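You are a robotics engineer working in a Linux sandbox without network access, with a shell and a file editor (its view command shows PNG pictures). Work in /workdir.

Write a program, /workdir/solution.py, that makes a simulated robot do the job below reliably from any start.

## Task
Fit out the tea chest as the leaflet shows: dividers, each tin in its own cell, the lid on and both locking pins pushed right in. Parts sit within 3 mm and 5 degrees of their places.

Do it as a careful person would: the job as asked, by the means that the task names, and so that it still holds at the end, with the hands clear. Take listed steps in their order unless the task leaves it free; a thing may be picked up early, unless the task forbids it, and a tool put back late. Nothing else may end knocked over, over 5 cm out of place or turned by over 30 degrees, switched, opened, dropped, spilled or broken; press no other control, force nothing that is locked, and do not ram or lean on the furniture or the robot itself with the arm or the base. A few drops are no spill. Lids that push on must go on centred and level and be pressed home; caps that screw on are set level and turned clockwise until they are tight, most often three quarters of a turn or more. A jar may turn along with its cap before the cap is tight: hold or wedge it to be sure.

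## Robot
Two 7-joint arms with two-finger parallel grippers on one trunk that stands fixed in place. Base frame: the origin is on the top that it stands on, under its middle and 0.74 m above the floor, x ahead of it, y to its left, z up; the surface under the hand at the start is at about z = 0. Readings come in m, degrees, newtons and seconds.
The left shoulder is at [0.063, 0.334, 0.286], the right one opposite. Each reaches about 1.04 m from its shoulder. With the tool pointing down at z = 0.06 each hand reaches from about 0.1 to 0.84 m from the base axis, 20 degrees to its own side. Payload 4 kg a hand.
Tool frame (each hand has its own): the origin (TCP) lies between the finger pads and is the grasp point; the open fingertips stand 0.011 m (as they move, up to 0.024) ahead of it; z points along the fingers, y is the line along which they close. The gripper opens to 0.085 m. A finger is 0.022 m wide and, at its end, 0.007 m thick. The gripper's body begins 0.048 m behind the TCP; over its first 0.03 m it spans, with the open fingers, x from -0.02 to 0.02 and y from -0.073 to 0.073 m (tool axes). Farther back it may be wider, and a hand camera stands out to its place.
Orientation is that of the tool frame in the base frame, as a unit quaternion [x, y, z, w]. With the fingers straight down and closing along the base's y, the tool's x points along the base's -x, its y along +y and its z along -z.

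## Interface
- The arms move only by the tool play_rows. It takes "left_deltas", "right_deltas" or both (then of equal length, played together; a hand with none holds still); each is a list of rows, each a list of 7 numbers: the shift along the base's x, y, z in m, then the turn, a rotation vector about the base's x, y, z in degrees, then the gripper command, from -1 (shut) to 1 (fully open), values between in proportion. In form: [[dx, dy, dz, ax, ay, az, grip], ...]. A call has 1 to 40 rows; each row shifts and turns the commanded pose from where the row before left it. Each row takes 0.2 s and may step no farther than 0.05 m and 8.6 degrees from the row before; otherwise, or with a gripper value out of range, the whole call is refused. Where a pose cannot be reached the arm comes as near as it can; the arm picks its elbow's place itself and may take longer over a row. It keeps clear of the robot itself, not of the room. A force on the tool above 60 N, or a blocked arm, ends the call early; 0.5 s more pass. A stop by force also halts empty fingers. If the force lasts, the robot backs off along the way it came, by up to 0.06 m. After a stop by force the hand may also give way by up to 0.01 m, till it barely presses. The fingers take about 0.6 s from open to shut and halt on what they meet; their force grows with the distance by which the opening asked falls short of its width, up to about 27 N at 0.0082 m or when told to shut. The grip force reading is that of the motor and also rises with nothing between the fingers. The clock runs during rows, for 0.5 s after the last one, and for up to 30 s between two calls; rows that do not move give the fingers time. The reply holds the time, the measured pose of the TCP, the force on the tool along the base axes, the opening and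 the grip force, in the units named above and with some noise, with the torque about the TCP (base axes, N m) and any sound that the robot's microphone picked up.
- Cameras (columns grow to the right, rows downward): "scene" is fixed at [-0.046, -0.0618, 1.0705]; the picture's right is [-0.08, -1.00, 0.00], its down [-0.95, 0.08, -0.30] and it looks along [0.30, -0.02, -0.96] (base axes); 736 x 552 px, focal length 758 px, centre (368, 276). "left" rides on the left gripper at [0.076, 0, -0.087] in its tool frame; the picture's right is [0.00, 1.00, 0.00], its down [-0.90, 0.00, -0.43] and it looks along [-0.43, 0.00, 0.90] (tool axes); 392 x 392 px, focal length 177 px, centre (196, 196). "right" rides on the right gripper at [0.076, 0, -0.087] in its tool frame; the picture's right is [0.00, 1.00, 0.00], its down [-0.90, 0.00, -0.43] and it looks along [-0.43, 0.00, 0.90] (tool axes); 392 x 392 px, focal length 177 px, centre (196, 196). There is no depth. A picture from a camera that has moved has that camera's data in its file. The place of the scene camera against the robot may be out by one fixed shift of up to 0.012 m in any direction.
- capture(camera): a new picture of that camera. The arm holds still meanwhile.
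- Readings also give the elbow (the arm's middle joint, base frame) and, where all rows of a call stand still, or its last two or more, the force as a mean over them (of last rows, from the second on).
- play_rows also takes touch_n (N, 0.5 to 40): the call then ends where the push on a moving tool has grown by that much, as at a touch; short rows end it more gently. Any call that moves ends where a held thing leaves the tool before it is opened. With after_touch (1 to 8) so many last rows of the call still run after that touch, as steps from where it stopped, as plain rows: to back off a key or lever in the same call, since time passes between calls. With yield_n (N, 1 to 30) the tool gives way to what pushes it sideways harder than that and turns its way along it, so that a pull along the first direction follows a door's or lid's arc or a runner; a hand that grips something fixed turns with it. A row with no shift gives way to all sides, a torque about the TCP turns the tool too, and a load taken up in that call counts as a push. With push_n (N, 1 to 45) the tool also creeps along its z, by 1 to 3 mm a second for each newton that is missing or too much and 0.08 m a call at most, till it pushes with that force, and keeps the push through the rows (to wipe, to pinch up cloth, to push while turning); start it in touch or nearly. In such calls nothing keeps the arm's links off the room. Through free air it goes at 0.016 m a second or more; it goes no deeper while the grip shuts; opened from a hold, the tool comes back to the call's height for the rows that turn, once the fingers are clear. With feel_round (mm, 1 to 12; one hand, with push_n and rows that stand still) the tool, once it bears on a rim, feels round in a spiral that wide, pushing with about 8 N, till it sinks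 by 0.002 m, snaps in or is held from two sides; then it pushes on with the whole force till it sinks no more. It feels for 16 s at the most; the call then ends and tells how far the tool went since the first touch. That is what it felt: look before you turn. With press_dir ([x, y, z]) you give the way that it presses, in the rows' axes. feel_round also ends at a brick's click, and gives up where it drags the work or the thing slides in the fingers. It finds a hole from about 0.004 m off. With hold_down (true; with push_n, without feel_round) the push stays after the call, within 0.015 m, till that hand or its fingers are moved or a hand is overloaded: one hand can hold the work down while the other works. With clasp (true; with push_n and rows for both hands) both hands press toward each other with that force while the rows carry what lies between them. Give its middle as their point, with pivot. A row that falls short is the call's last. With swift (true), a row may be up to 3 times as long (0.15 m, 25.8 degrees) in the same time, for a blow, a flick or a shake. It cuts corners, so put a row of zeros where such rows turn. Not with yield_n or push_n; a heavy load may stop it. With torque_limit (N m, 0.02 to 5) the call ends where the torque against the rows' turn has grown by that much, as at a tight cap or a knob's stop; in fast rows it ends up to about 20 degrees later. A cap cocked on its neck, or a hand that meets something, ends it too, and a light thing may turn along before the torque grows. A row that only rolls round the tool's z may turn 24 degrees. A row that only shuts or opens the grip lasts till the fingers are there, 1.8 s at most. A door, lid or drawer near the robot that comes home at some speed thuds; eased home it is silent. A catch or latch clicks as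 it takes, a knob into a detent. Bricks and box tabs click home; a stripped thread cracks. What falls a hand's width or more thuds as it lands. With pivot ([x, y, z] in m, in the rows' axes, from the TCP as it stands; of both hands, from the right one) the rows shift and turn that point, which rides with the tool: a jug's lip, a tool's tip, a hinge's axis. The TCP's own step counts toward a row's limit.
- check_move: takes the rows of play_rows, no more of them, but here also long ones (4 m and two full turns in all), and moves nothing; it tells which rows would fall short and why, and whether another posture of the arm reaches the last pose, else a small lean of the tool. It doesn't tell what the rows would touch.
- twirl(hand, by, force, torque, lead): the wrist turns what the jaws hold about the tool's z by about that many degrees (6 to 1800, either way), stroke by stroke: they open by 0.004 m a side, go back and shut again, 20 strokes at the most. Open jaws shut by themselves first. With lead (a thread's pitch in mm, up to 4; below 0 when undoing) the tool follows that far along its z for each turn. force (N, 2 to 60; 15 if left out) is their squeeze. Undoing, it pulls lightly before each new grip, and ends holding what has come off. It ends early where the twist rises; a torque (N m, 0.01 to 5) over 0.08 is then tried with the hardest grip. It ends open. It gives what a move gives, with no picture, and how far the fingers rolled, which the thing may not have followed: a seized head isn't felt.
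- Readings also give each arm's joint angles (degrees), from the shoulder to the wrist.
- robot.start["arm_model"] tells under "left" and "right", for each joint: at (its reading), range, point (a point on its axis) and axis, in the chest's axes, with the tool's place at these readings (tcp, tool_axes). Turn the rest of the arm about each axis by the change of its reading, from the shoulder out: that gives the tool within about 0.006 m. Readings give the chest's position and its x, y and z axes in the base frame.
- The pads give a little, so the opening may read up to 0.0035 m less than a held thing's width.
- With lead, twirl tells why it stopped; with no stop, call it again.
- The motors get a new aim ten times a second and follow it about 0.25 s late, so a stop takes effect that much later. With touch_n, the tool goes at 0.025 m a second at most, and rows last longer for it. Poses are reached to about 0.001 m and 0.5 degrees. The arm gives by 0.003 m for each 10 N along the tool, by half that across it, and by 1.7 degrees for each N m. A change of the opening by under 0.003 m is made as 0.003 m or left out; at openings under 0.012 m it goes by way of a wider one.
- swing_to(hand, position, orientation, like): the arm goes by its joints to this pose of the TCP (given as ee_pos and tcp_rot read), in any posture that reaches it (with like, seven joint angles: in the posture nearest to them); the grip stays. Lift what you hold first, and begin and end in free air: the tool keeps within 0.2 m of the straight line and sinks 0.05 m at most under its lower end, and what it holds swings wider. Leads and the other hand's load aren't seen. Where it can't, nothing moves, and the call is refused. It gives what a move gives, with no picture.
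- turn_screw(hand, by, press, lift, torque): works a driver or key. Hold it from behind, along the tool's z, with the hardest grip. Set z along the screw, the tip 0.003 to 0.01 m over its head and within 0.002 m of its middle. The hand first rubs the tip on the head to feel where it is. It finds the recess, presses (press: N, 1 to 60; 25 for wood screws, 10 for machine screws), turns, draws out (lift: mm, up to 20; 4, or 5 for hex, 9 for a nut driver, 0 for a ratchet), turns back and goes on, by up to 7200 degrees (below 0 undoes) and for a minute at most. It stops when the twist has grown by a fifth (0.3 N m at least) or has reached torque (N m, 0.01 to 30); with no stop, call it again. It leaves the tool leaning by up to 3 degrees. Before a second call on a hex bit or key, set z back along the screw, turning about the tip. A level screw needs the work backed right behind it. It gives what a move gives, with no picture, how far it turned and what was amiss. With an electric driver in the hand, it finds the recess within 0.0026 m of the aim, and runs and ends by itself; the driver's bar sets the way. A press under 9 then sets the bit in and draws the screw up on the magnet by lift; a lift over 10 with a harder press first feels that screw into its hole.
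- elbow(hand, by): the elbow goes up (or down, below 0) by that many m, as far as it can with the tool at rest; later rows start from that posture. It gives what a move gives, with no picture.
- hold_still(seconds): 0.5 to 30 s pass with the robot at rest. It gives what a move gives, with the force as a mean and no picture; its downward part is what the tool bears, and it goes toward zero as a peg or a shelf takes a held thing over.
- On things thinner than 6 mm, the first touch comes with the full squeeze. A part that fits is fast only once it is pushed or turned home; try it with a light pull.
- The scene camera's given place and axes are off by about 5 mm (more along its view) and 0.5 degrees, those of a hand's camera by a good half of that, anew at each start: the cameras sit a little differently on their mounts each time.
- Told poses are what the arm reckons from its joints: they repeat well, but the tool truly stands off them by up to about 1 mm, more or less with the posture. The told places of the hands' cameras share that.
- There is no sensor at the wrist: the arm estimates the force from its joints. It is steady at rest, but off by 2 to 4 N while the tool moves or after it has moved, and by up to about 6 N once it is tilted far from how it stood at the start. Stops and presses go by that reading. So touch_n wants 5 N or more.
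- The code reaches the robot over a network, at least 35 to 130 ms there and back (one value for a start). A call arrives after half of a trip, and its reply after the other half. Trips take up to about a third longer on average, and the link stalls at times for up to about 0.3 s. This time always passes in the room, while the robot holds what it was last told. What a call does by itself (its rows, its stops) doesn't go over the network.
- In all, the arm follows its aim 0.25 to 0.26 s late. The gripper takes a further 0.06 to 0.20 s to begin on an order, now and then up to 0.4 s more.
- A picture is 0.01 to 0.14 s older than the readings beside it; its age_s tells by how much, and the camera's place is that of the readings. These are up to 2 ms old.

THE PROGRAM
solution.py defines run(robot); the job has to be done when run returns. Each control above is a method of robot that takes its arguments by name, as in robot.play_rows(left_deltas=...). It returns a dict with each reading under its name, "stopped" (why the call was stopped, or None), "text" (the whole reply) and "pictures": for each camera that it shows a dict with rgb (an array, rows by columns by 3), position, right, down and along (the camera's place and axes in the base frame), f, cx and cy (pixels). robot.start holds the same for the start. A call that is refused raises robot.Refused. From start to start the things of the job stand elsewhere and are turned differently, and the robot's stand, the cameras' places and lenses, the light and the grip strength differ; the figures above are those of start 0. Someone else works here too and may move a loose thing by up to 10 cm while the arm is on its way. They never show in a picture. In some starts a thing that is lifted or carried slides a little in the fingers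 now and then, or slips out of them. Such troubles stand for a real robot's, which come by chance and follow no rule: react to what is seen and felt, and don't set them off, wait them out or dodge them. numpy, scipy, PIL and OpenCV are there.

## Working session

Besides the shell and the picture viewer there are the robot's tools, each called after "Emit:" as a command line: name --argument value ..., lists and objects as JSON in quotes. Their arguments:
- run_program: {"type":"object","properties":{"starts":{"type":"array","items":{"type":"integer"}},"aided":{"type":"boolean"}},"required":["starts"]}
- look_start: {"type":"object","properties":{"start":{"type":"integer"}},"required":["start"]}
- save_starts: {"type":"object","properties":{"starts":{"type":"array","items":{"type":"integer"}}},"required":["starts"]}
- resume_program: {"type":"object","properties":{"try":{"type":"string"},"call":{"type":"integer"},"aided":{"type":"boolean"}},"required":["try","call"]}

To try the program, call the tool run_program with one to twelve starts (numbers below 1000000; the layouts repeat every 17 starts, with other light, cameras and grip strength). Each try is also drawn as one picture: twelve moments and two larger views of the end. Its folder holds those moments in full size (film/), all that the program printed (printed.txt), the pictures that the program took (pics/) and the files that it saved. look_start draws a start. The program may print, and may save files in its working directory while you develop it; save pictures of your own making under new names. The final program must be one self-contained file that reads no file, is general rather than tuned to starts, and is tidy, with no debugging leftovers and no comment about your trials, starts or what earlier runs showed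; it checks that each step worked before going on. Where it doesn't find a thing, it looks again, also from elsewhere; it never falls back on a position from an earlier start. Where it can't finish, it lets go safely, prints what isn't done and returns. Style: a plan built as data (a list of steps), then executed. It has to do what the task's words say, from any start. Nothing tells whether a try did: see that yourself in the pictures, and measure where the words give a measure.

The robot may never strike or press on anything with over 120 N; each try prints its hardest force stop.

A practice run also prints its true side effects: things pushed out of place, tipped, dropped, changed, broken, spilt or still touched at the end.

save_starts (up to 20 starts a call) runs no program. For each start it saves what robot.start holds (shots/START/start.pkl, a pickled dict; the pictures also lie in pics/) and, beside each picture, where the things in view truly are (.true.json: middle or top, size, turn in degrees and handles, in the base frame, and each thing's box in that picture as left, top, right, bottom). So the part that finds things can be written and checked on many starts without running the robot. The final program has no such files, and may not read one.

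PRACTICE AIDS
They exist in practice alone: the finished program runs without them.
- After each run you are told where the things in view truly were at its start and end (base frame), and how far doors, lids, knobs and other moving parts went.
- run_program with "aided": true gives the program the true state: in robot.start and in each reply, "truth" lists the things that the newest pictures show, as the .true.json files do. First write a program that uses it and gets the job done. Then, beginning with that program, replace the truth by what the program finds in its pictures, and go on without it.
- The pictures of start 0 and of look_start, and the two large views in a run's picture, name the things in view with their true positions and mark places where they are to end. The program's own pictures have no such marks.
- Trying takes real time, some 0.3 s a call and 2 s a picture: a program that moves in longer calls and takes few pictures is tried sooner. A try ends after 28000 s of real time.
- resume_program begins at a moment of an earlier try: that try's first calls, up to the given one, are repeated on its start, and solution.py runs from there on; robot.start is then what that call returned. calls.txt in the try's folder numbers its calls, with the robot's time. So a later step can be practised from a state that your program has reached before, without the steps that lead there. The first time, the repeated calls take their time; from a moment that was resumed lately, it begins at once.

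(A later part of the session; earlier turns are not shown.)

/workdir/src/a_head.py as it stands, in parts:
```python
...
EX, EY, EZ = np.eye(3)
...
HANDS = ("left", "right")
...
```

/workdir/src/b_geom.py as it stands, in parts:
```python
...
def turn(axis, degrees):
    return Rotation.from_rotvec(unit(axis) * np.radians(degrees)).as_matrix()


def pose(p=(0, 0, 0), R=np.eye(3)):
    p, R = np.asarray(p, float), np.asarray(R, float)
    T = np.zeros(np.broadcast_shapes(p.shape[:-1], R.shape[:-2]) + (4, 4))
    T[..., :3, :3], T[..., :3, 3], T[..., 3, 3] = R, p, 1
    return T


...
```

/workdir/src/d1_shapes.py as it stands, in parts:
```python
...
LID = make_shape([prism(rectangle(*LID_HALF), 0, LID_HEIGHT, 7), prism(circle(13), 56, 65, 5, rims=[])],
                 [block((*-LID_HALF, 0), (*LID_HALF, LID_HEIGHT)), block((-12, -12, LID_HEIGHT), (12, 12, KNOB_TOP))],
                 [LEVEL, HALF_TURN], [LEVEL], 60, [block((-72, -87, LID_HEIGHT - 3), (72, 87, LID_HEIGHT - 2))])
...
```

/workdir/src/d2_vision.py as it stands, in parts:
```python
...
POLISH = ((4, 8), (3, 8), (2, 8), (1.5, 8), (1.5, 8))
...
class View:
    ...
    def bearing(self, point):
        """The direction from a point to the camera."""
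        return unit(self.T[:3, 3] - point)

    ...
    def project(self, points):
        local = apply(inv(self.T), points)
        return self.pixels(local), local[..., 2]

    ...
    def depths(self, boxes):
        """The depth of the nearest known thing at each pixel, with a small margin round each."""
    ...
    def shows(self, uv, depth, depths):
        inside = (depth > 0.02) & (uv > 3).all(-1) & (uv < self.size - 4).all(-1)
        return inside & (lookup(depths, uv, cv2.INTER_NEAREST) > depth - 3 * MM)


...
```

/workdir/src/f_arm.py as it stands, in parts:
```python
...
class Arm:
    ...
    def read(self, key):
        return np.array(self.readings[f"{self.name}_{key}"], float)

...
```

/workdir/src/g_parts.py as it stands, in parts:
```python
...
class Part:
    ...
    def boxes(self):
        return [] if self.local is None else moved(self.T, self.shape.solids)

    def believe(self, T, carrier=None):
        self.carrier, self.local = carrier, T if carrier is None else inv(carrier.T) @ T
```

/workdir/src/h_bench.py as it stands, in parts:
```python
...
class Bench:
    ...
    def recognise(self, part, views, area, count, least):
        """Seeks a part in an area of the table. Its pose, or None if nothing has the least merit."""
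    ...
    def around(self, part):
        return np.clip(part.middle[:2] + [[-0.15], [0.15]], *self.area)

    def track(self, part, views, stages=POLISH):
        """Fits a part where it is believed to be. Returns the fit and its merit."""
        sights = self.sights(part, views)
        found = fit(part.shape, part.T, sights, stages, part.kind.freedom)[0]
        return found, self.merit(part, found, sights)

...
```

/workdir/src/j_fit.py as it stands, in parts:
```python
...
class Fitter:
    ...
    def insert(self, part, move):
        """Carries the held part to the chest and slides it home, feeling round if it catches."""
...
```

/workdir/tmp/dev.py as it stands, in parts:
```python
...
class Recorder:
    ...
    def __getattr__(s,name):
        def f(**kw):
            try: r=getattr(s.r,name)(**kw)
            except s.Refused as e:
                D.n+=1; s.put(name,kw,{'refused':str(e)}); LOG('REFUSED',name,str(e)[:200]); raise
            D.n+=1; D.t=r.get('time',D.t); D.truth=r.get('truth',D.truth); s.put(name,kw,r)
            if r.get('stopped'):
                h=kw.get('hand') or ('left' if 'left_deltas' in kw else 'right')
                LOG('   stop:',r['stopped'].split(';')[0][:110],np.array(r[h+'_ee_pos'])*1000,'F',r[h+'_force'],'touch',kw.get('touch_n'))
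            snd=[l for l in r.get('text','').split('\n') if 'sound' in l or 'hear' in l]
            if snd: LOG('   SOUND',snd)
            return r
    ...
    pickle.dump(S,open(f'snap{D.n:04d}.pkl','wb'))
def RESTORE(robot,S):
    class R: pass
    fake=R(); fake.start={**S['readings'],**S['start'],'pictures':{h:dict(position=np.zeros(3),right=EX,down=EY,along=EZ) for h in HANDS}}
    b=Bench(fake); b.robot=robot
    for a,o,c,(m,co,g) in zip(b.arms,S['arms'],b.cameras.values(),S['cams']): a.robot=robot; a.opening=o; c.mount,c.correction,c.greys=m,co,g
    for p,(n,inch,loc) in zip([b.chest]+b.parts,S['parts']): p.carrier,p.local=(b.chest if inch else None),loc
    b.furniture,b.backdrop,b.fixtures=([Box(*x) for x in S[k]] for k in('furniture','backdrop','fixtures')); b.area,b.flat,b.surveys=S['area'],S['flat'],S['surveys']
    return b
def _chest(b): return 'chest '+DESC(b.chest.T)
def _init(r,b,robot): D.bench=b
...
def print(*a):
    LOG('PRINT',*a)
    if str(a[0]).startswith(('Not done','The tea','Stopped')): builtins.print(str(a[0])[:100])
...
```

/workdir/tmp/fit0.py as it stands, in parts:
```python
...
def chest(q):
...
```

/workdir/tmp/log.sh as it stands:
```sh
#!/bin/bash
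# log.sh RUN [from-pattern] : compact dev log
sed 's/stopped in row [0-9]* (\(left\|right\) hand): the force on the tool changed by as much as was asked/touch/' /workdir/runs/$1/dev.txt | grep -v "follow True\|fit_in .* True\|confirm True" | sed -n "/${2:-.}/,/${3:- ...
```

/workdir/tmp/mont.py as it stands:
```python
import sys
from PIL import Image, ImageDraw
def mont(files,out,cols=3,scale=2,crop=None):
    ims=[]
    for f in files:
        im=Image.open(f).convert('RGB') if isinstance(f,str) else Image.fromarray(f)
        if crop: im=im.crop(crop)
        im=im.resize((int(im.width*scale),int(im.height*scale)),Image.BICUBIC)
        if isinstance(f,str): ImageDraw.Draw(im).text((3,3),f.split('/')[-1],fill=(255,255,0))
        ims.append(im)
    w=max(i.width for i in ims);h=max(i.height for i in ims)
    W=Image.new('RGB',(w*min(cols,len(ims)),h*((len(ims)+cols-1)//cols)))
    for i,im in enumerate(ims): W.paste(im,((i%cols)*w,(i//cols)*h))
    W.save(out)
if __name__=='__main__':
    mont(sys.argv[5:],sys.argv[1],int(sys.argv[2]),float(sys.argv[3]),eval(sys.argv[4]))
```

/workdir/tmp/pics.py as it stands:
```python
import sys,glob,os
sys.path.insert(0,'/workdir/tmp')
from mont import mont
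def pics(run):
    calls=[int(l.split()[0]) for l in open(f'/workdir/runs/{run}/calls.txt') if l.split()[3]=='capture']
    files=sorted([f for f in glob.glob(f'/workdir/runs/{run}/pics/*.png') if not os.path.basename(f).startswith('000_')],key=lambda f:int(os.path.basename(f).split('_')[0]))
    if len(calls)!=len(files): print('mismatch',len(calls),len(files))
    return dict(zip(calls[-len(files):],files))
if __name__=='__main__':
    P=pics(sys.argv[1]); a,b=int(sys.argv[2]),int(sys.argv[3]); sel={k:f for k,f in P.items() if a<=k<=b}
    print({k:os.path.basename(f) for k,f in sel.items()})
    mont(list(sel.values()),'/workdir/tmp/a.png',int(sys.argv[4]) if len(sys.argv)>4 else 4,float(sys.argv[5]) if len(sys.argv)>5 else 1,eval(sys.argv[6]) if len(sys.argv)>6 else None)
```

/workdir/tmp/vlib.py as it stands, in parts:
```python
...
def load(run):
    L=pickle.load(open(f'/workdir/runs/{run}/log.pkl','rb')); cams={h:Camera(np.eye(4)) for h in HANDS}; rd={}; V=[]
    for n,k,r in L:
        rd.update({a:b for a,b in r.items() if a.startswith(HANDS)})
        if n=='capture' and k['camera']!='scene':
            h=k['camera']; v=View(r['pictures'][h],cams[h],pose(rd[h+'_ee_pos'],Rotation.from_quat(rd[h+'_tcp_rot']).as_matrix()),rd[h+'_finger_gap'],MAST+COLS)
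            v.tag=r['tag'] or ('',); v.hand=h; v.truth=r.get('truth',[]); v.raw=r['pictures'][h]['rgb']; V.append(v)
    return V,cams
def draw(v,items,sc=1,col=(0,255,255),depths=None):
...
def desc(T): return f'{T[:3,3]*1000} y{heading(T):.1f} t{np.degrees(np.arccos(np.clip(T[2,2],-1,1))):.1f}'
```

```bash
cd /workdir; tmp/log.sh 011_start5 "survey black" | head -60
```

```text
[69 144s c18]   survey black tin [ 240.2 -250.    39.3] y128.0 t6.9
[69 144s c18]   survey purple tin [464.5 282.1  39.6] y117.4 t19.6
[69 144s c18]   survey pink tin [398.  325.4  40.6] y89.8 t0.0
[69 144s c18]   survey white tin [ 95.  473.3  31.5] y100.6 t0.0
[69 144s c18]   survey lid [404.5 470.    9.5] y179.5 t0.0
[69 144s c18]   survey left pin [ 441.8 -119.3   20.6] y-87.1 t0.0
[69 144s c18]   survey right pin [439.8 -66.9  19.4] y90.4 t0.0
[69 144s c18]   flat 1641
[69 144s c18] ===== lid
[74 168s c18] locate [404.2 470.    9.1] y-0.5 t0.0 2 views merit 0.59 | truth d=[1.2 0.  0.1] y-91.0 t0
[74 168s c18] choose left cost 0.8 tilts 0/0 w26 open52 drop0 home=True [334.2 125.8  40. ] y-0.1 t0.0
[91 197s c19] picked gap 25.9 held-nominal [-0.2 -0.1  0. ] | truth d=[ 0.4 -0.   0.4] y-91.0 t0
[93 213s c19]   follow False chest [334.2 125.8   0. ] y-0.1 t0.0
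[112 246s c20]   inspect 2 views d(tool) [ 0.5  0.9 -0.1] [0.6 0.  0.5] sup 0.54 | truth d=[-0.2  0.5  1. ] y-91.0 t0
[117 253s c20]    stop: touch [334.2 125.2 117.6] F [1.0, -3.3, -0.7] touch 7
[118 254s c20]   stroke True tcp-goal [ 0.2 -0.4  0. ] F [-0.8 -4.6  8.4] gap 25.9
[125 262s c20]   shortfall 0.7 [ 0.7 -1.9  0.3] [ 0.  -0.2  0.2] | truth d=[ 0.  -0.6  0.3] y-90.0 t0
[125 262s c20] ===== left pin
[155 310s c22] PRINT left pin: no two views of it agree
[179 342s c23] PRINT left pin: no two views of it agree
[207 383s c26] locate [ 442.3 -122.    20.8] y-87.8 t0.0 2 views merit 0.54 | truth d=[0.4 1.  1.8] y-88.0 t0
[207 383s c26] choose right cost 1.0 tilts 0/0 w12 open19 drop0 home=True [333.5 220.6  48.3] y90.0 t0.0
[223 405s c26]    stop: touch [ 443.3 -135.3   40.3] F [-0.1, 0.5, 1.3] touch 6
[227 410s c26] picked gap 11.5 held-nominal [ 0.2 -1.   0.7] | truth d=[-1.   0.   1.6] y-88.0 t0
[241 434s c26]   inspect 2 views d(tool) [0. 0. 0.] [0. 0. 0.] sup 0.06 | truth d=[ 1.2 -0.4  1.8] y90.0 t0
[246 439s c26]    stop: touch [332.5 242.9  69.9] F [0.6, 0.5, 1.1] touch 7
[246 439s c26]   stroke False tcp-goal [-0.7 11.1  0.8] F [0.6 0.5 1.1] gap 11.5
[253 459s c28]   inspect 2 views d(tool) [0. 0. 0.] [0. 0. 0.] sup 0.07 | truth d=[1.2 0.1 1.4] y91.0 t1
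[258 464s c28]   stroke True tcp-goal [0.8 0.5 1.8] F [1.9 4.9 1.7] gap 11.5
[265 475s c28]   shortfall 1.3 [ 1.2 -0.6  0. ] [-0.   0.7  0.4] | truth d=[-0.4  0.2  0.3] y90.0 t7
[265 475s c28] ===== right pin
[291 516s c30] PRINT right pin: no two views of it agree
[320 557s c32] PRINT right pin: no two views of it agree
[337 584s c34] locate [439.5 -66.6  19.7] y92.1 t0.0 2 views merit 0.48 | truth d=[-0.5  0.4  0.7] y92.0 t0
[337 584s c34] choose left cost 0.9 tilts 0/0 w12 open19 drop0 home=True [332.7  30.4  48.3] y-90.1 t0.0
[354 607s c34]    stop: touch [439.7 -53.1  40.1] F [-0.6, -2.0, 2.1] touch 6
[358 612s c34] picked gap 11.5 held-nominal [0.1 0.5 1.4] | truth d=[-0.2 -0.3  1.9] y92.0 t1
[374 646s c36]   inspect 2 views d(tool) [0. 0. 0.] [0. 0. 0.] sup 0.06 | truth d=[ 1.3 -1.1  1.9] y-90.0 t0
[379 651s c36]    stop: touch [333.2   8.3  68.8] F [2.7, -2.1, 0.3] touch 7
[380 653s c36]   stroke True tcp-goal [ 0.5 -0.4  2.1] F [ 2.6 -8.4  1.8] gap 11.5
[387 663s c37] confirm False
[409 712s c39] PRINT right pin: no two views of it agree
[439 779s c53]   survey back long divider [ 252.  -104.9   28.2] y92.4 t0.0
[439 779s c53]   survey front long divider [ 296.8 -103.3   28.6] y92.4 t0.0
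[439 779s c53]   survey left short divider [387.6 -99.7  28.6] y92.3 t0.0
[439 779s c53]   survey right short divider [ 341.8 -101.7   28.7] y92.4 t0.0
[439 779s c53]   survey red tin [ 441.8 -186.8   39.7] y31.5 t0.0
[439 779s c53]   survey yellow tin [ 332.7 -227.    40. ] y142.2 t0.0
[439 779s c53]   survey blue tin [333.4 326.   39.2] y90.0 t0.0
[439 779s c53]   survey green tin [268.4 346.4  38.4] y89.1 t0.0
[439 779s c53]   survey orange tin [160.  333.9  31.5] y19.7 t0.0
[439 779s c53]   survey black tin [ 239.6 -247.2   39.3] y126.9 t0.0
[439 779s c53]   survey purple tin [465.4 282.2  39.4] y118.6 t19.2
[439 779s c53]   survey pink tin [398.5 326.1  39.8] y89.7 t0.0
[439 779s c53]   survey white tin [ 94.6 472.9  31.5] y101.3 t0.0
[439 779s c53]   survey right pin [332.9  26.6  10.5] y-87.8 t0.0
[439 779s c53]   flat 1573
[456 823s c55] PRINT right pin: no two views of it agree
[460 831s c56] locate [333.   22.3   4.8] y-89.8 t0.0 2 views merit 0.26 | truth d=[-0.  -1.7 -1.2] y-90.0 t1
[460 831s c56] choose left cost 0.7 tilts 0/0 w12 open19 drop0 home=True [334.2  41.9  48.3] y-90.2 t0.0
```

```bash
cd /workdir; python3 - <<'E'
import pickle
f=open('/workdir/runs/011_start11/log.pkl','rb'); L=[]
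while True:
    try: L.append(pickle.load(f))
    except EOFError: break
for i in (0,249,290,301,384,396):
    print(i,[t for t in L[i][2].get('truth',[]) if 'locking' in t['name'] or 'lid' in t['name']])
E
python3 - <<'E'
import sys; sys.path.insert(0,'/workdir/tmp')
from pics import *
P=pics('011_start11'); mont([P[k] for k in (249,255,301,342,396,402)],'/workdir/tmp/a.png',3,2.0,(60,40,320,260))
E
```

```text
0 [{'name': 'chest lid', 'centre': [0.408, 0.383, 0.044], 'size': [0.187, 0.157, 0.069], 'yaw': -112.0, 'tilt': 0, 'foot_top_z': [0.009, 0.078]}, {'name': 'locking pin', 'centre': [0.431, -0.167, 0.019], 'size': [0.027, 0.012, 0.012], 'yaw': 90.0, 'tilt': 0, 'foot_top_z': [0.013, 0.025]}, {'name': 'locking pin', 'centre': [0.43, -0.224, 0.019], 'size': [0.027, 0.012, 0.012], 'yaw': -90.0, 'tilt': 0, 'foot_top_z': [0.013, 0.025]}]
249 [{'name': 'chest lid', 'centre': [0.334, 0.026, 0.075], 'size': [0.187, 0.157, 0.069], 'yaw': 90.0, 'tilt': 0, 'foot_top_z': [0.04, 0.109]}, {'name': 'locking pin', 'centre': [0.334, -0.069, 0.048], 'size': [0.027, 0.012, 0.012], 'yaw': -90.0, 'tilt': 7, 'foot_top_z': [0.041, 0.056]}, {'name': 'locking pin', 'centre': [0.334, 0.122, 0.048], 'size': [0.027, 0.012, 0.012], 'yaw': 90.0, 'tilt': 7, 'foot_top_z': [0.041, 0.056]}]
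290 [{'name': 'chest lid', 'centre': [0.334, 0.026, 0.074], 'size': [0.187, 0.157, 0.069], 'yaw': 90.0, 'tilt': 0, 'foot_top_z': [0.04, 0.109]}, {'name': 'locking pin', 'centre': [0.334, -0.069, 0.048], 'size': [0.027, 0.012, 0.012], 'yaw': -90.0, 'tilt': 8, 'foot_top_z': [0.04, 0.056]}, {'name': 'locking pin', 'centre': [0.334, 0.121, 0.048], 'size': [0.027, 0.012, 0.012], 'yaw': 90.0, 'tilt': 2, 'foot_top_z': [0.042, 0.054]}]
301 [{'name': 'chest lid', 'centre': [0.334, 0.026, 0.075], 'size': [0.187, 0.157, 0.069], 'yaw': 90.0, 'tilt': 0, 'foot_top_z': [0.04, 0.109]}, {'name': 'locking pin', 'centre': [0.334, -0.069, 0.048], 'size': [0.027, 0.012, 0.012], 'yaw': -90.0, 'tilt': 7, 'foot_top_z': [0.041, 0.056]}, {'name': 'locking pin', 'centre': [0.334, 0.121, 0.048], 'size': [0.027, 0.012, 0.012], 'yaw': 90.0, 'tilt': 7, 'foot_top_z': [0.041, 0.056]}]
384 [{'name': 'chest lid', 'centre': [0.334, 0.026, 0.074], 'size': [0.187, 0.157, 0.069], 'yaw': 90.0, 'tilt': 0, 'foot_top_z': [0.04, 0.109]}, {'name': 'locking pin', 'centre': [0.334, -0.069, 0.048], 'size': [0.027, 0.012, 0.012], 'yaw': -90.0, 'tilt': 0, 'foot_top_z': [0.042, 0.054]}, {'name': 'locking pin', 'centre': [0.334, 0.122, 0.048], 'size': [0.027, 0.012, 0.012], 'yaw': 91.0, 'tilt': 9, 'foot_top_z': [0.04, 0.056]}]
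396 [{'name': 'chest lid', 'centre': [0.335, 0.026, 0.075], 'size': [0.187, 0.157, 0.069], 'yaw': 90.0, 'tilt': 0, 'foot_top_z': [0.04, 0.109]}, {'name': 'locking pin', 'centre': [0.334, -0.069, 0.048], 'size': [0.027, 0.012, 0.012], 'yaw': -90.0, 'tilt': 7, 'foot_top_z': [0.041, 0.056]}, {'name': 'locking pin', 'centre': [0.334, 0.122, 0.048], 'size': [0.027, 0.012, 0.012], 'yaw': 91.0, 'tilt': 7, 'foot_top_z': [0.041, 0.056]}]Traceback (most recent call last):
  File "<stdin>", line 3, in <module>
KeyError: 249
```

View /workdir/tmp/a.png

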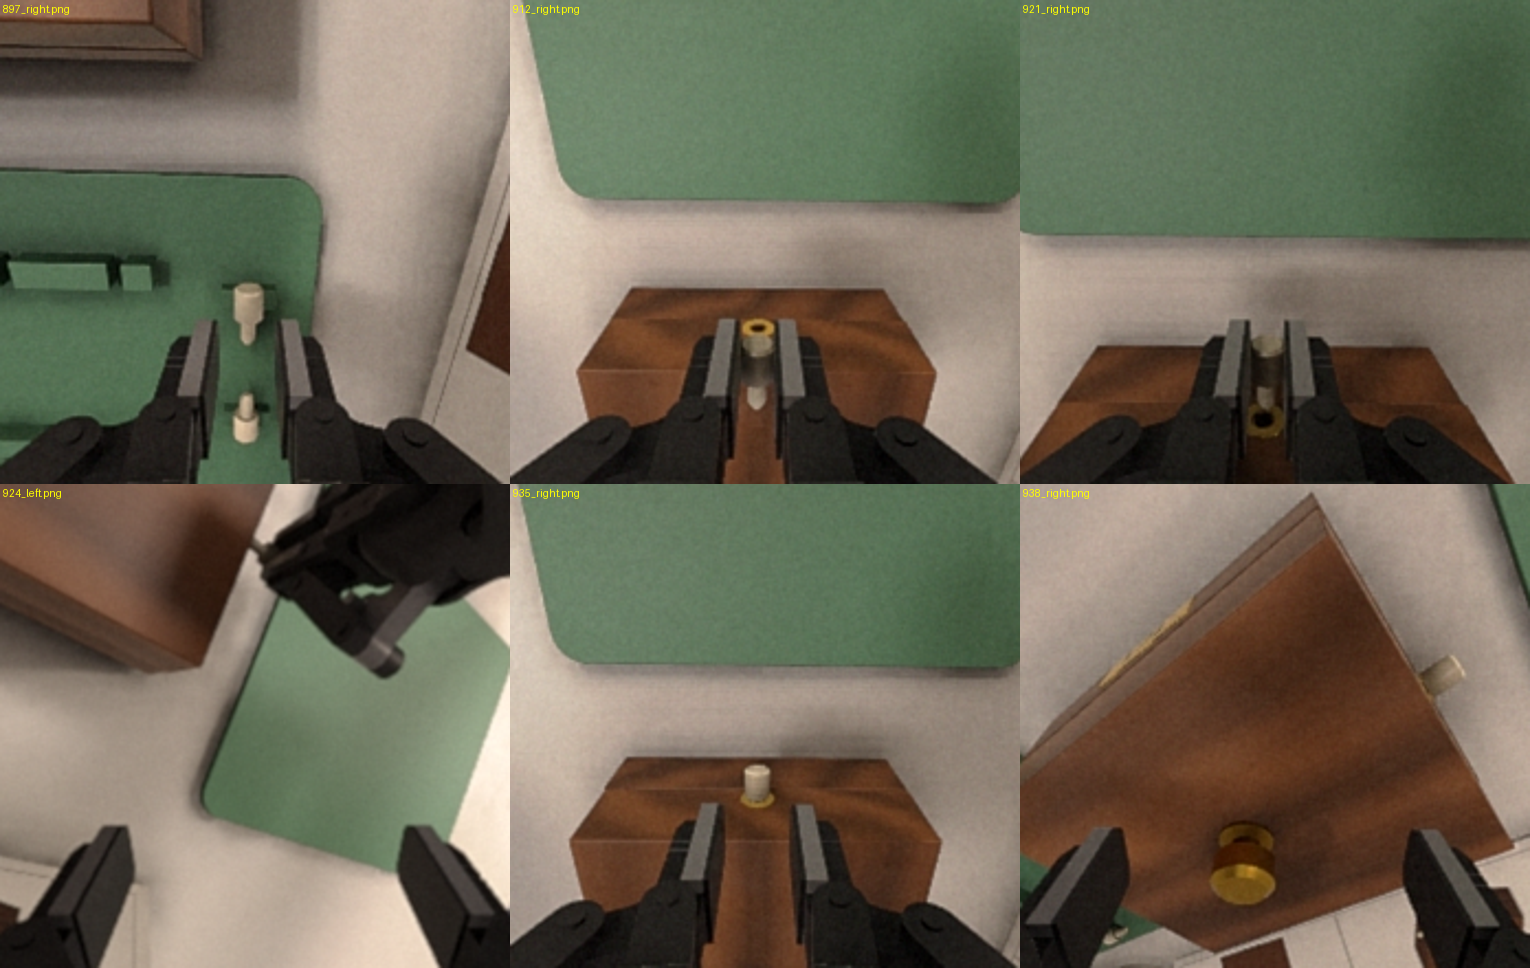

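```bash
cd /workdir; sed -i "s/D.n+=1; s.put(name,kw,{'refused'/s.put(name,kw,{'refused'/" tmp/dev.py; python3 - <<'E'
import sys; sys.path.insert(0,'/workdir/tmp')
from pics import *
P=pics('011_start11'); mont([P[k-1] for k in (249,255,301,342,396,402)],'/workdir/tmp/a.png',3,1.9,(60,40,320,260))
E
```

```text
(no output)
```

View /workdir/tmp/a.png

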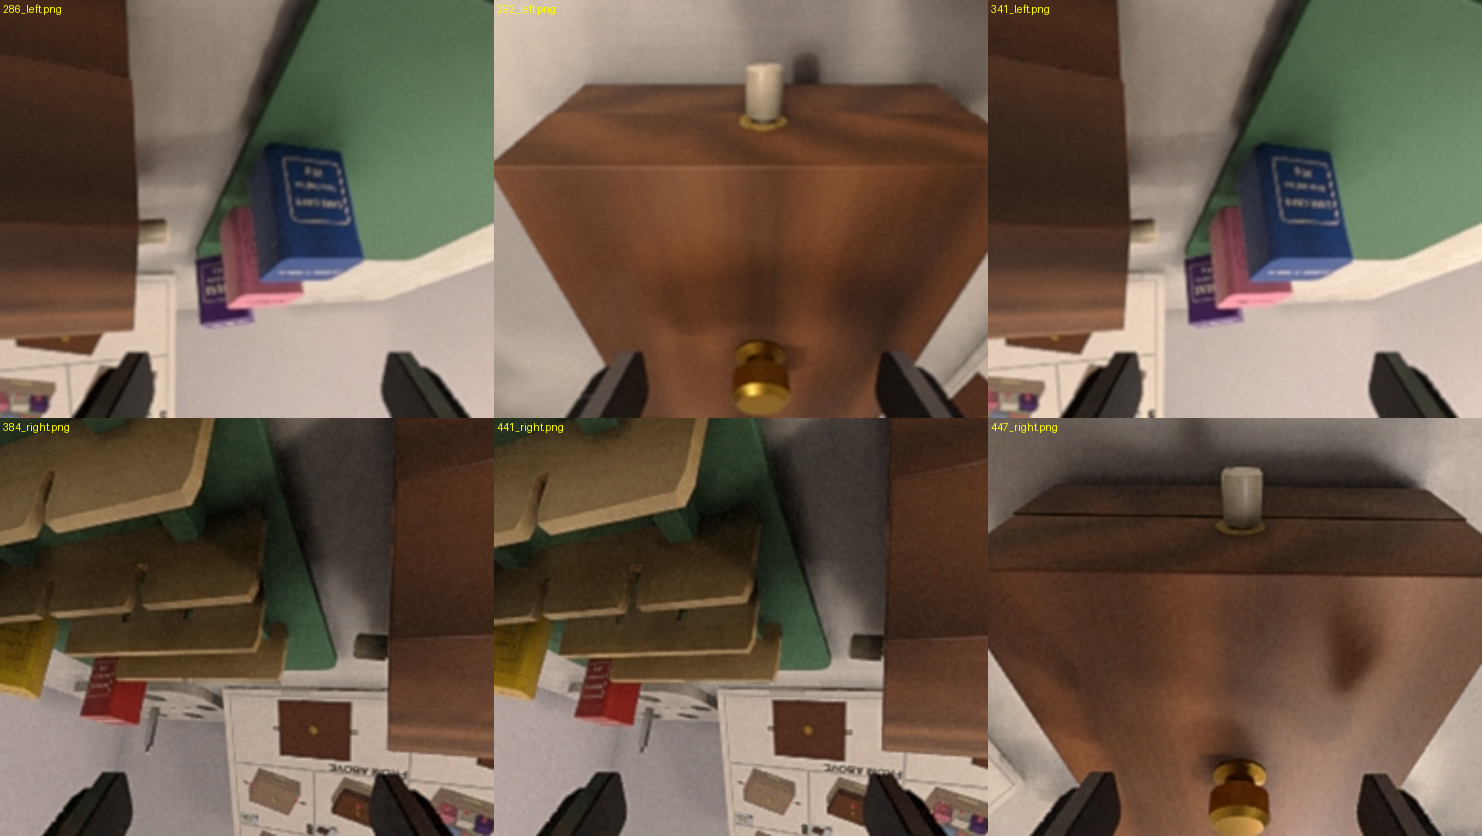

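```bash
cd /workdir; cat > solution.py <<'E'
import numpy as np
def run(robot):
    out=open('dev.txt','w')
    def show(tag,r):
        print(tag,r.get('left_ee_pos'),r.get('left_force'),r.get('right_force'),[(t['centre'],t['tilt']) for t in r.get('truth',[]) if 'locking' in t['name'] or 'lid' in t['name']],r['stopped'],[l for l in r['text'].split('\n') if not l.startswith(('left','right','chest','time'))],file=out,flush=True)
    z=[0,0,0,0,0,0,-1]
    for i in range(16):
        r=robot.play_rows(left_deltas=[[0,-.001,0,0,0,0,-1]]*2+[z]*3); show('push',r)
        if r['left_force'][1]>52 or r['stopped']: break
    show('hold',robot.hold_still(seconds=2))
    for i in range(8):
        r=robot.play_rows(left_deltas=[[0,.001,0,0,0,0,-1]]*6+[z]*2); show('back',r)
    show('lid free',robot.play_rows(right_deltas=[[0,0,.003,0,0,0,-1]]*8))
    show('rest',robot.hold_still(seconds=5))
E
sed -n '286,292p' runs/011_start11/calls.txt
```

```text
286 485.2 s play_rows
287 486.4 s play_rows
288 487.5 s play_rows
289 488.7 s play_rows
290 490.1 s play_rows
291 491.5 s play_rows
292 492.5 s play_rows
```

Emit:
resume_program --try "011_start11" --call 289 --aided true

```text
start 11: the program ran to its end; ended at 541 s after 27 calls; force stops 0; side effects: none; picture: runs/012_start11/film.png
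truly, at the start (base frame, m): long divider middle [0.241, -0.197, 0.029], turned -90.0 degrees; short divider middle [0.331, -0.198, 0.029], turned -90.0 degrees; long divider middle [0.286, -0.198, 0.029], turned -90.0 degrees; short divider middle [0.376, -0.198, 0.029], turned -90.0 degrees; red tea tin middle [0.427, -0.314, 0.041], turned 99.0 degrees; blue tea tin middle [0.324, 0.205, 0.041], turned -90.0 degrees; yellow tea tin middle [0.331, -0.325, 0.041], turned -130.0 degrees; green tea tin middle [0.167, 0.245, 0.032], turned 92.0 degrees; black tea tin middle [0.241, -0.326, 0.041], turned 127.0 degrees; orange tea tin middle [0.197, 0.345, 0.032], turned -32.0 degrees; purple tea tin middle [0.476, 0.202, 0.041], turned -62.0 degrees; white tea tin middle [0.257, 0.459, 0.038], turned 121.0 degrees; pink tea tin middle [0.389, 0.205, 0.041], turned -90.0 degrees; chest lid middle [0.408, 0.383, 0.044], turned -112.0 degrees; locking pin middle [0.431, -0.167, 0.019], turned 90.0 degrees; locking pin middle [0.43, -0.224, 0.019], turned -90.0 degrees
truly, at the end (base frame, m): long divider middle [0.241, -0.197, 0.029], turned -90.0 degrees; short divider middle [0.331, -0.198, 0.029], turned -90.0 degrees; long divider middle [0.286, -0.198, 0.029], turned -90.0 degrees; short divider middle [0.376, -0.198, 0.029], turned -90.0 degrees; red tea tin middle [0.427, -0.314, 0.041], turned 99.0 degrees; blue tea tin middle [0.324, 0.205, 0.041], turned -90.0 degrees; yellow tea tin middle [0.331, -0.325, 0.041], turned -130.0 degrees; green tea tin middle [0.167, 0.245, 0.032], turned 92.0 degrees; black tea tin middle [0.241, -0.326, 0.041], turned 127.0 degrees; orange tea tin middle [0.197, 0.345, 0.032], turned -32.0 degrees; purple tea tin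 middle [0.476, 0.202, 0.041], turned -62.0 degrees; white tea tin middle [0.257, 0.459, 0.038], turned 121.0 degrees; pink tea tin middle [0.389, 0.205, 0.041], turned -90.0 degrees; chest lid middle [0.336, 0.001, 0.075], turned 92.0 degrees; locking pin middle [0.339, -0.1, 0.047], turned -87.0 degrees; locking pin middle [0.333, 0.096, 0.048], turned 91.0 degrees
```

```bash
cd /workdir; cut -c1-210 runs/012_start11/dev.txt
```

```text
push [0.3329, 0.145, 0.0647] [-0.5, 21.5, 4.5] [-7.2, -4.6, 35.2] [([0.334, 0.026, 0.074], 0), ([0.334, -0.07, 0.048], 8), ([0.334, 0.121, 0.048], 1)] None []
push [0.3329, 0.1449, 0.0647] [-0.6, 23.9, 5.0] [-7.1, -4.7, 35.2] [([0.334, 0.026, 0.074], 0), ([0.334, -0.07, 0.048], 8), ([0.334, 0.12, 0.048], 1)] None []
push [0.3328, 0.1448, 0.0648] [0.4, 27.5, 5.7] [-7.1, -4.8, 35.2] [([0.334, 0.026, 0.074], 0), ([0.334, -0.07, 0.048], 8), ([0.334, 0.12, 0.048], 1)] None []
push [0.3327, 0.1447, 0.0648] [0.6, 30.0, 6.2] [-7.1, -4.9, 35.2] [([0.334, 0.026, 0.074], 0), ([0.334, -0.07, 0.048], 8), ([0.334, 0.12, 0.048], 1)] None []
push [0.3326, 0.1446, 0.0647] [1.1, 34.8, 7.2] [-7.1, -5.0, 35.2] [([0.334, 0.026, 0.074], 0), ([0.334, -0.07, 0.048], 8), ([0.334, 0.12, 0.048], 1)] None []
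push [0.3325, 0.1444, 0.0648] [1.2, 37.4, 7.9] [-7.0, -5.2, 35.3] [([0.334, 0.026, 0.074], 0), ([0.334, -0.07, 0.048], 8), ([0.334, 0.12, 0.048], 1)] None []
push [0.3322, 0.1437, 0.0649] [1.0, 40.0, 8.4] [-7.6, -5.6, 35.6] [([0.334, 0.025, 0.074], 0), ([0.334, -0.07, 0.048], 8), ([0.333, 0.12, 0.048], 1)] None []
push [0.3312, 0.1417, 0.0648] [-0.2, 39.3, 9.1] [-6.9, -7.0, 34.1] [([0.334, 0.023, 0.074], 0), ([0.335, -0.072, 0.048], 8), ([0.333, 0.118, 0.048], 1)] None []
push [0.3311, 0.1415, 0.0648] [-0.4, 41.8, 9.9] [-6.9, -7.2, 34.2] [([0.334, 0.023, 0.074], 0), ([0.335, -0.072, 0.048], 8), ([0.333, 0.117, 0.048], 1)] None []
push [0.3309, 0.1396, 0.0648] [-0.5, 42.2, 9.8] [-5.4, -8.5, 35.1] [([0.334, 0.021, 0.074], 0), ([0.335, -0.074, 0.048], 8), ([0.332, 0.116, 0.048], 1)] None []
push [0.3309, 0.1394, 0.0648] [-0.6, 44.6, 10.5] [-5.3, -8.7, 35.1] [([0.334, 0.021, 0.074], 0), ([0.335, -0.074, 0.048], 8), ([0.332, 0.116, 0.048], 1)] None []
push [0.3304, 0.1335, 0.0649] [-1.7, 38.8, 10.7] [-3.5, -16.1, 34.2] [([0.335, 0.015, 0.074], 0), ([0.338, -0.084, 0.047], 10), ([0.332, 0.109, 0.048], 1)] None []
push [0.3304, 0.1334, 0.0649] [-1.4, 40.7, 11.1] [-3.5, -16.1, 34.2] [([0.335, 0.015, 0.074], 0), ([0.338, -0.084, 0.047], 10), ([0.332, 0.109, 0.048], 1)] None []
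push [0.3303, 0.1332, 0.065] [0.0, 44.6, 11.6] [-3.5, -16.1, 34.1] [([0.335, 0.015, 0.074], 0), ([0.338, -0.084, 0.047], 10), ([0.332, 0.109, 0.048], 1)] None []
push [0.3303, 0.1331, 0.065] [-0.9, 47.7, 12.5] [-3.4, -16.2, 34.3] [([0.335, 0.015, 0.074], 0), ([0.338, -0.084, 0.047], 10), ([0.332, 0.109, 0.048], 1)] None []
push [0.3313, 0.1189, 0.0647] [-2.9, 26.2, 6.4] [-1.8, -14.0, 33.3] [([0.336, 0.0, 0.074], 0), ([0.339, -0.099, 0.047], 11), ([0.333, 0.095, 0.048], 1)] None []
hold [0.3313, 0.1188, 0.0647] [-3.0, 26.1, 6.6] [-1.8, -14.1, 33.2] [([0.336, 0.0, 0.074], 0), ([0.339, -0.099, 0.047], 11), ([0.333, 0.095, 0.048], 1)] None []
back [0.3314, 0.1191, 0.0646] [-2.6, 16.5, 4.9] [-1.8, -14.1, 33.3] [([0.336, 0.0, 0.074], 0), ([0.339, -0.099, 0.047], 11), ([0.333, 0.095, 0.048], 1)] None []
back [0.3321, 0.1199, 0.0645] [-4.1, 6.5, 3.1] [-1.7, -14.0, 33.3] [([0.336, 0.0, 0.074], 0), ([0.339, -0.099, 0.047], 11), ([0.333, 0.095, 0.048], 1)] None []
back [0.3335, 0.1228, 0.065] [-2.6, -0.3, 1.0] [-1.8, -13.9, 33.3] [([0.336, 0.0, 0.074], 0), ([0.339, -0.099, 0.047], 11), ([0.333, 0.096, 0.048], 8)] None []
back [0.3335, 0.129, 0.0652] [-0.7, -1.3, 0.0] [-1.8, -13.7, 33.2] [([0.336, 0.0, 0.074], 0), ([0.339, -0.099, 0.047], 11), ([0.333, 0.096, 0.048], 8)] None []
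back [0.3337, 0.1349, 0.065] [-1.6, -1.1, 0.5] [-1.8, -13.7, 33.2] [([0.336, 0.001, 0.074], 0), ([0.339, -0.099, 0.047], 11), ([0.333, 0.096, 0.048], 8)] None []
back [0.3332, 0.1403, 0.0653] [-1.1, -1.4, 0.3] [-1.8, -13.6, 33.2] [([0.336, 0.001, 0.074], 0), ([0.339, -0.099, 0.047], 11), ([0.333, 0.096, 0.048], 8)] None []
back [0.3335, 0.1462, 0.0649] [-1.0, -1.4, 2.0] [-1.8, -14.0, 33.4] [([0.336, 0.001, 0.074], 0), ([0.339, -0.099, 0.047], 11), ([0.333, 0.096, 0.048], 8)] None []
back [0.3338, 0.1528, 0.065] [-2.2, -2.2, 1.3] [-1.8, -13.9, 33.2] [([0.336, 0.001, 0.074], 0), ([0.339, -0.099, 0.047], 12), ([0.333, 0.096, 0.048], 8)] None []
lid free [0.3338, 0.1528, 0.0648] [-2.3, -2.3, 1.3] [-0.4, 0.8, 0.7] [([0.336, 0.001, 0.075], 0), ([0.339, -0.1, 0.047], 12), ([0.333, 0.096, 0.048], 7)] None []
rest [0.3338, 0.1528, 0.0648] [-2.2, -2.3, 1.3] [-0.4, 0.8, 0.7] [([0.336, 0.001, 0.075], 0), ([0.339, -0.1, 0.047], 12), ([0.333, 0.096, 0.048], 7)] None []
```

```bash
cd /workdir
cat > tmp/off.py <<'E'
from vlib import *
import os
from PIL import Image
from pics import pics
_s=open('/workdir/tmp/dev.py').read()
exec(_s[_s.index('def RESTORE'):_s.index('def _chest')])
def key_of(name): return 'chest lid' if name=='lid' else 'locking pin' if name.endswith(' pin') else ' '.join(name.split()[1:]) if 'divider' in name else name.split()[0]+' tea tin'
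class Run:
    def __init__(s,run):
        s.name=run; s.dir=f'/workdir/runs/{run}'; f=open(s.dir+'/log.pkl','rb'); s.L=[]; s.ref=[]
        while True:
            try: e=pickle.load(f)
            except (EOFError,pickle.UnpicklingError): break
            if 'refused' in e[2]: s.ref.append((len(s.L)-1,e))
            else: s.L.append(e)
        s.P=pics(run); s.snaps=sorted(int(os.path.basename(p)[4:8]) for p in glob.glob(s.dir+'/snap*.pkl'))
        s.caps=[n for n,e in enumerate(s.L) if e[0]=='capture']
    def readings(s,n):
        while 'left_ee_pos' not in s.L[n][2]: n-=1
        return {k:v for k,v in s.L[n][2].items() if k.startswith(HANDS)}
    def snap(s,n): return pickle.load(open(s.dir+'/snap%04d.pkl'%max([k for k in s.snaps if k<=n] or s.snaps[:1]),'rb'))
    def bench(s,n):
        S=s.snap(n); b=RESTORE(None,S); b.current=b.parts[S['index']]; b.arms[0].readings.update(s.readings(n)); return b
    def view(s,b,n):
        b.arms[0].readings.update(s.readings(n)); h=s.L[n][1]['camera']; arm=b.arms[HANDS.index(h)]
        pic=dict(s.L[n][2]['pictures'][h],rgb=np.array(Image.open(s.P[n]).convert('RGB')))
        class R:
            def capture(_,camera): return {'pictures':{camera:pic}}
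        old,b.robot=b.robot,R(); v=b.capture(arm); b.robot=old; v.n,v.hand,v.raw=n,h,pic['rgb']; return v
    def truth(s,n,name=None):
        T=s.L[n][2].get('truth',[]); return [t for t in T if name is None or t['name']==key_of(name)]
    def between(s,a,b): return [n for n in s.caps if a<=n<=b]
def pin_pose(t): return pose(t['centre'],turn(EZ,t['yaw']))@pose((-.0015,0,0))
def crop(v,items,point,half=32,sc=4,raw=False):
    im=draw(v,items,sc); uv,_=v.project(point); u,w=(np.clip(uv,half,392-half)*sc).astype(int)
    return im[w-half*sc:w+half*sc,u-half*sc:u+half*sc]
E
cat > tmp/q1.py <<'E'
from off import *
ims=[]
for run in ('011_start5','011_start11'):
    R=Run(run); b=R.bench(130); k=0
    for n in R.caps:
        if n<120: continue
        v=None
        for t in R.truth(n,'left pin'):
            v=v or R.view(b,n); c=np.array(t['centre'])+turn(EZ,t['yaw'])@EX*.006; uv,z=v.project(c)
            if z>.19 or not v.shows(uv[None],np.array([z-.007]),v.depths([b.lid.boxes[0]._replace(T=b.chest.T@b.lid.place@LID.solids[0].T)]))[0]: continue
            k+=1
            if k%4: continue
            h,s_,val=np.median(v.hsv[int(uv[1])-2:int(uv[1])+4,int(uv[0])-2:int(uv[0])+4].reshape(-1,3),0)
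            im=np.ascontiguousarray(crop(v,[],c,26,3)); cv2.putText(im,f'{n} h{h:.0f} s{s_:.2f} v{val:.2f}',(2,12),0,.38,(255,255,0)); ims.append(im)
print(len(ims)); mont(ims[:45],'/workdir/tmp/a.png',9,1)
E
python3 tmp/q1.py
```

```text
32
```

View /workdir/tmp/a.png

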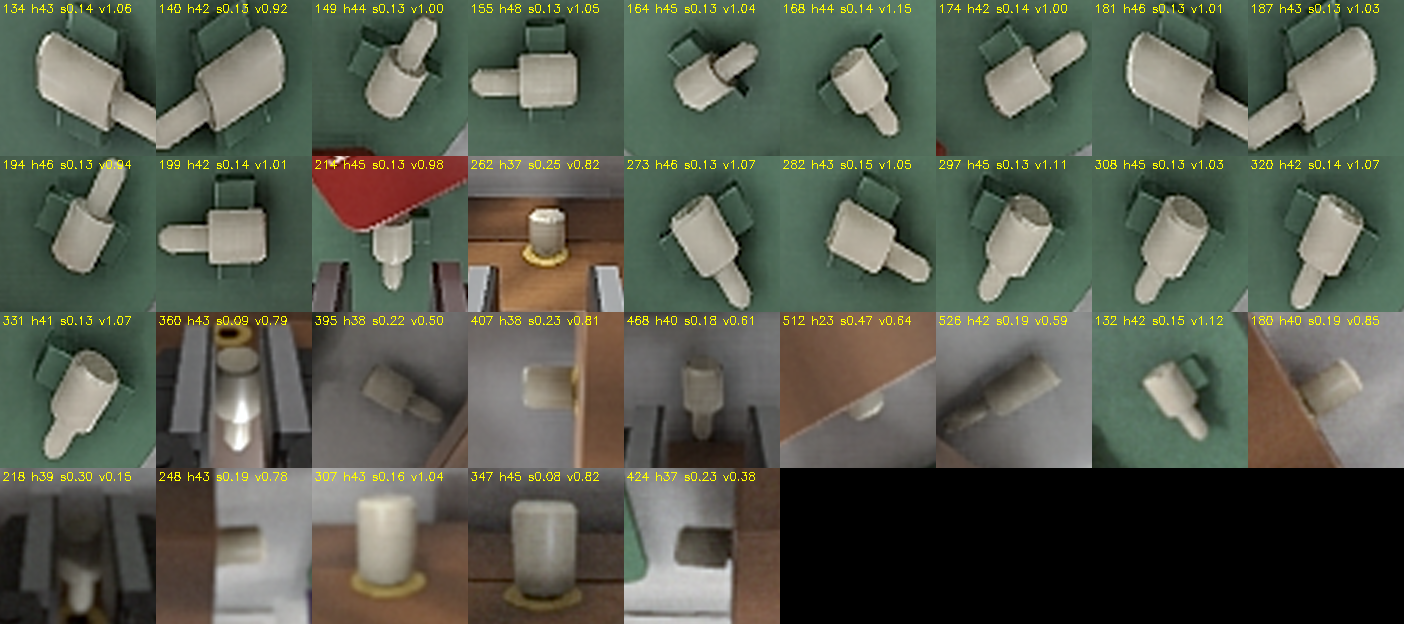

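```bash
cd /workdir; cat > tmp/q2.py <<'E'
from off import *
R=Run('011_start5'); b=R.bench(126); p=b.current
ns=R.between(126,156); V=[R.view(b,n) for n in ns]
for i in range(1,len(V)):
    vs=V[max(0,i-1):i+1]; T=b.recognise(p,vs,b.around(p),4,.15)
    print([v.n for v in vs],None if T is None else desc(T),end=' | ')
    if T is None: print(); continue
    p.believe(T)
    for v in vs:
        f,m=b.track(p,[v],POLISH[2:]); d=(f.T-T)[:3,3]; e=v.bearing(p.middle)
        print(f'm{m:.2f} along {d@e*1000:.1f} across {np.linalg.norm(np.cross(d,e))*1000:.1f} z{v.project(p.middle)[1]:.2f}',end='; ')
    print()
E
python3 tmp/q2.py
```

```text
[128, 131] [ 441.74 -120.8    18.37] y-87.8 t0.0 | m0.45 along -3.6 across 0.8 z0.14; m0.51 along -15.3 across 1.7 z0.21; 
[131, 134] [ 441.18 -123.08   16.91] y-86.8 t0.0 | m0.52 along -14.5 across 0.0 z0.21; m0.67 along -1.9 across 0.1 z0.14; 
[134, 137] [ 442.28 -121.97   20.58] y-87.6 t0.0 | m0.67 along -5.3 across 0.5 z0.14; m0.42 along -7.5 across 0.5 z0.14; 
[137, 140] [ 442.39 -121.11   20.26] y-87.3 t0.0 | m0.40 along -6.3 across 0.3 z0.14; m0.57 along -6.3 across 0.5 z0.14; 
[140, 143] [ 442.54 -121.72   19.66] y-87.8 t0.0 | m0.58 along -6.9 across 0.2 z0.14; m0.44 along -10.0 across 0.2 z0.21; 
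[143, 145] [ 441.23 -122.6    17.72] y-87.5 t0.0 | m0.46 along -12.2 across 0.3 z0.21; m0.75 along -3.1 across 0.3 z0.14; 
[145, 149] [ 442.43 -122.03   21.09] y-88.0 t0.0 | m0.75 along -6.3 across 0.9 z0.14; m0.53 along -5.9 across 0.7 z0.14; 
[149, 153] [ 442.34 -121.64   21.29] y-87.7 t0.0 | m0.53 along -6.2 across 0.5 z0.14; m0.72 along -6.6 across 0.9 z0.14; 
[153, 155] [ 439.96 -122.56   14.13] y-87.4 t0.0 | m0.73 along 0.3 across 0.1 z0.14; m0.75 along -0.1 across 0.1 z0.14; 
```

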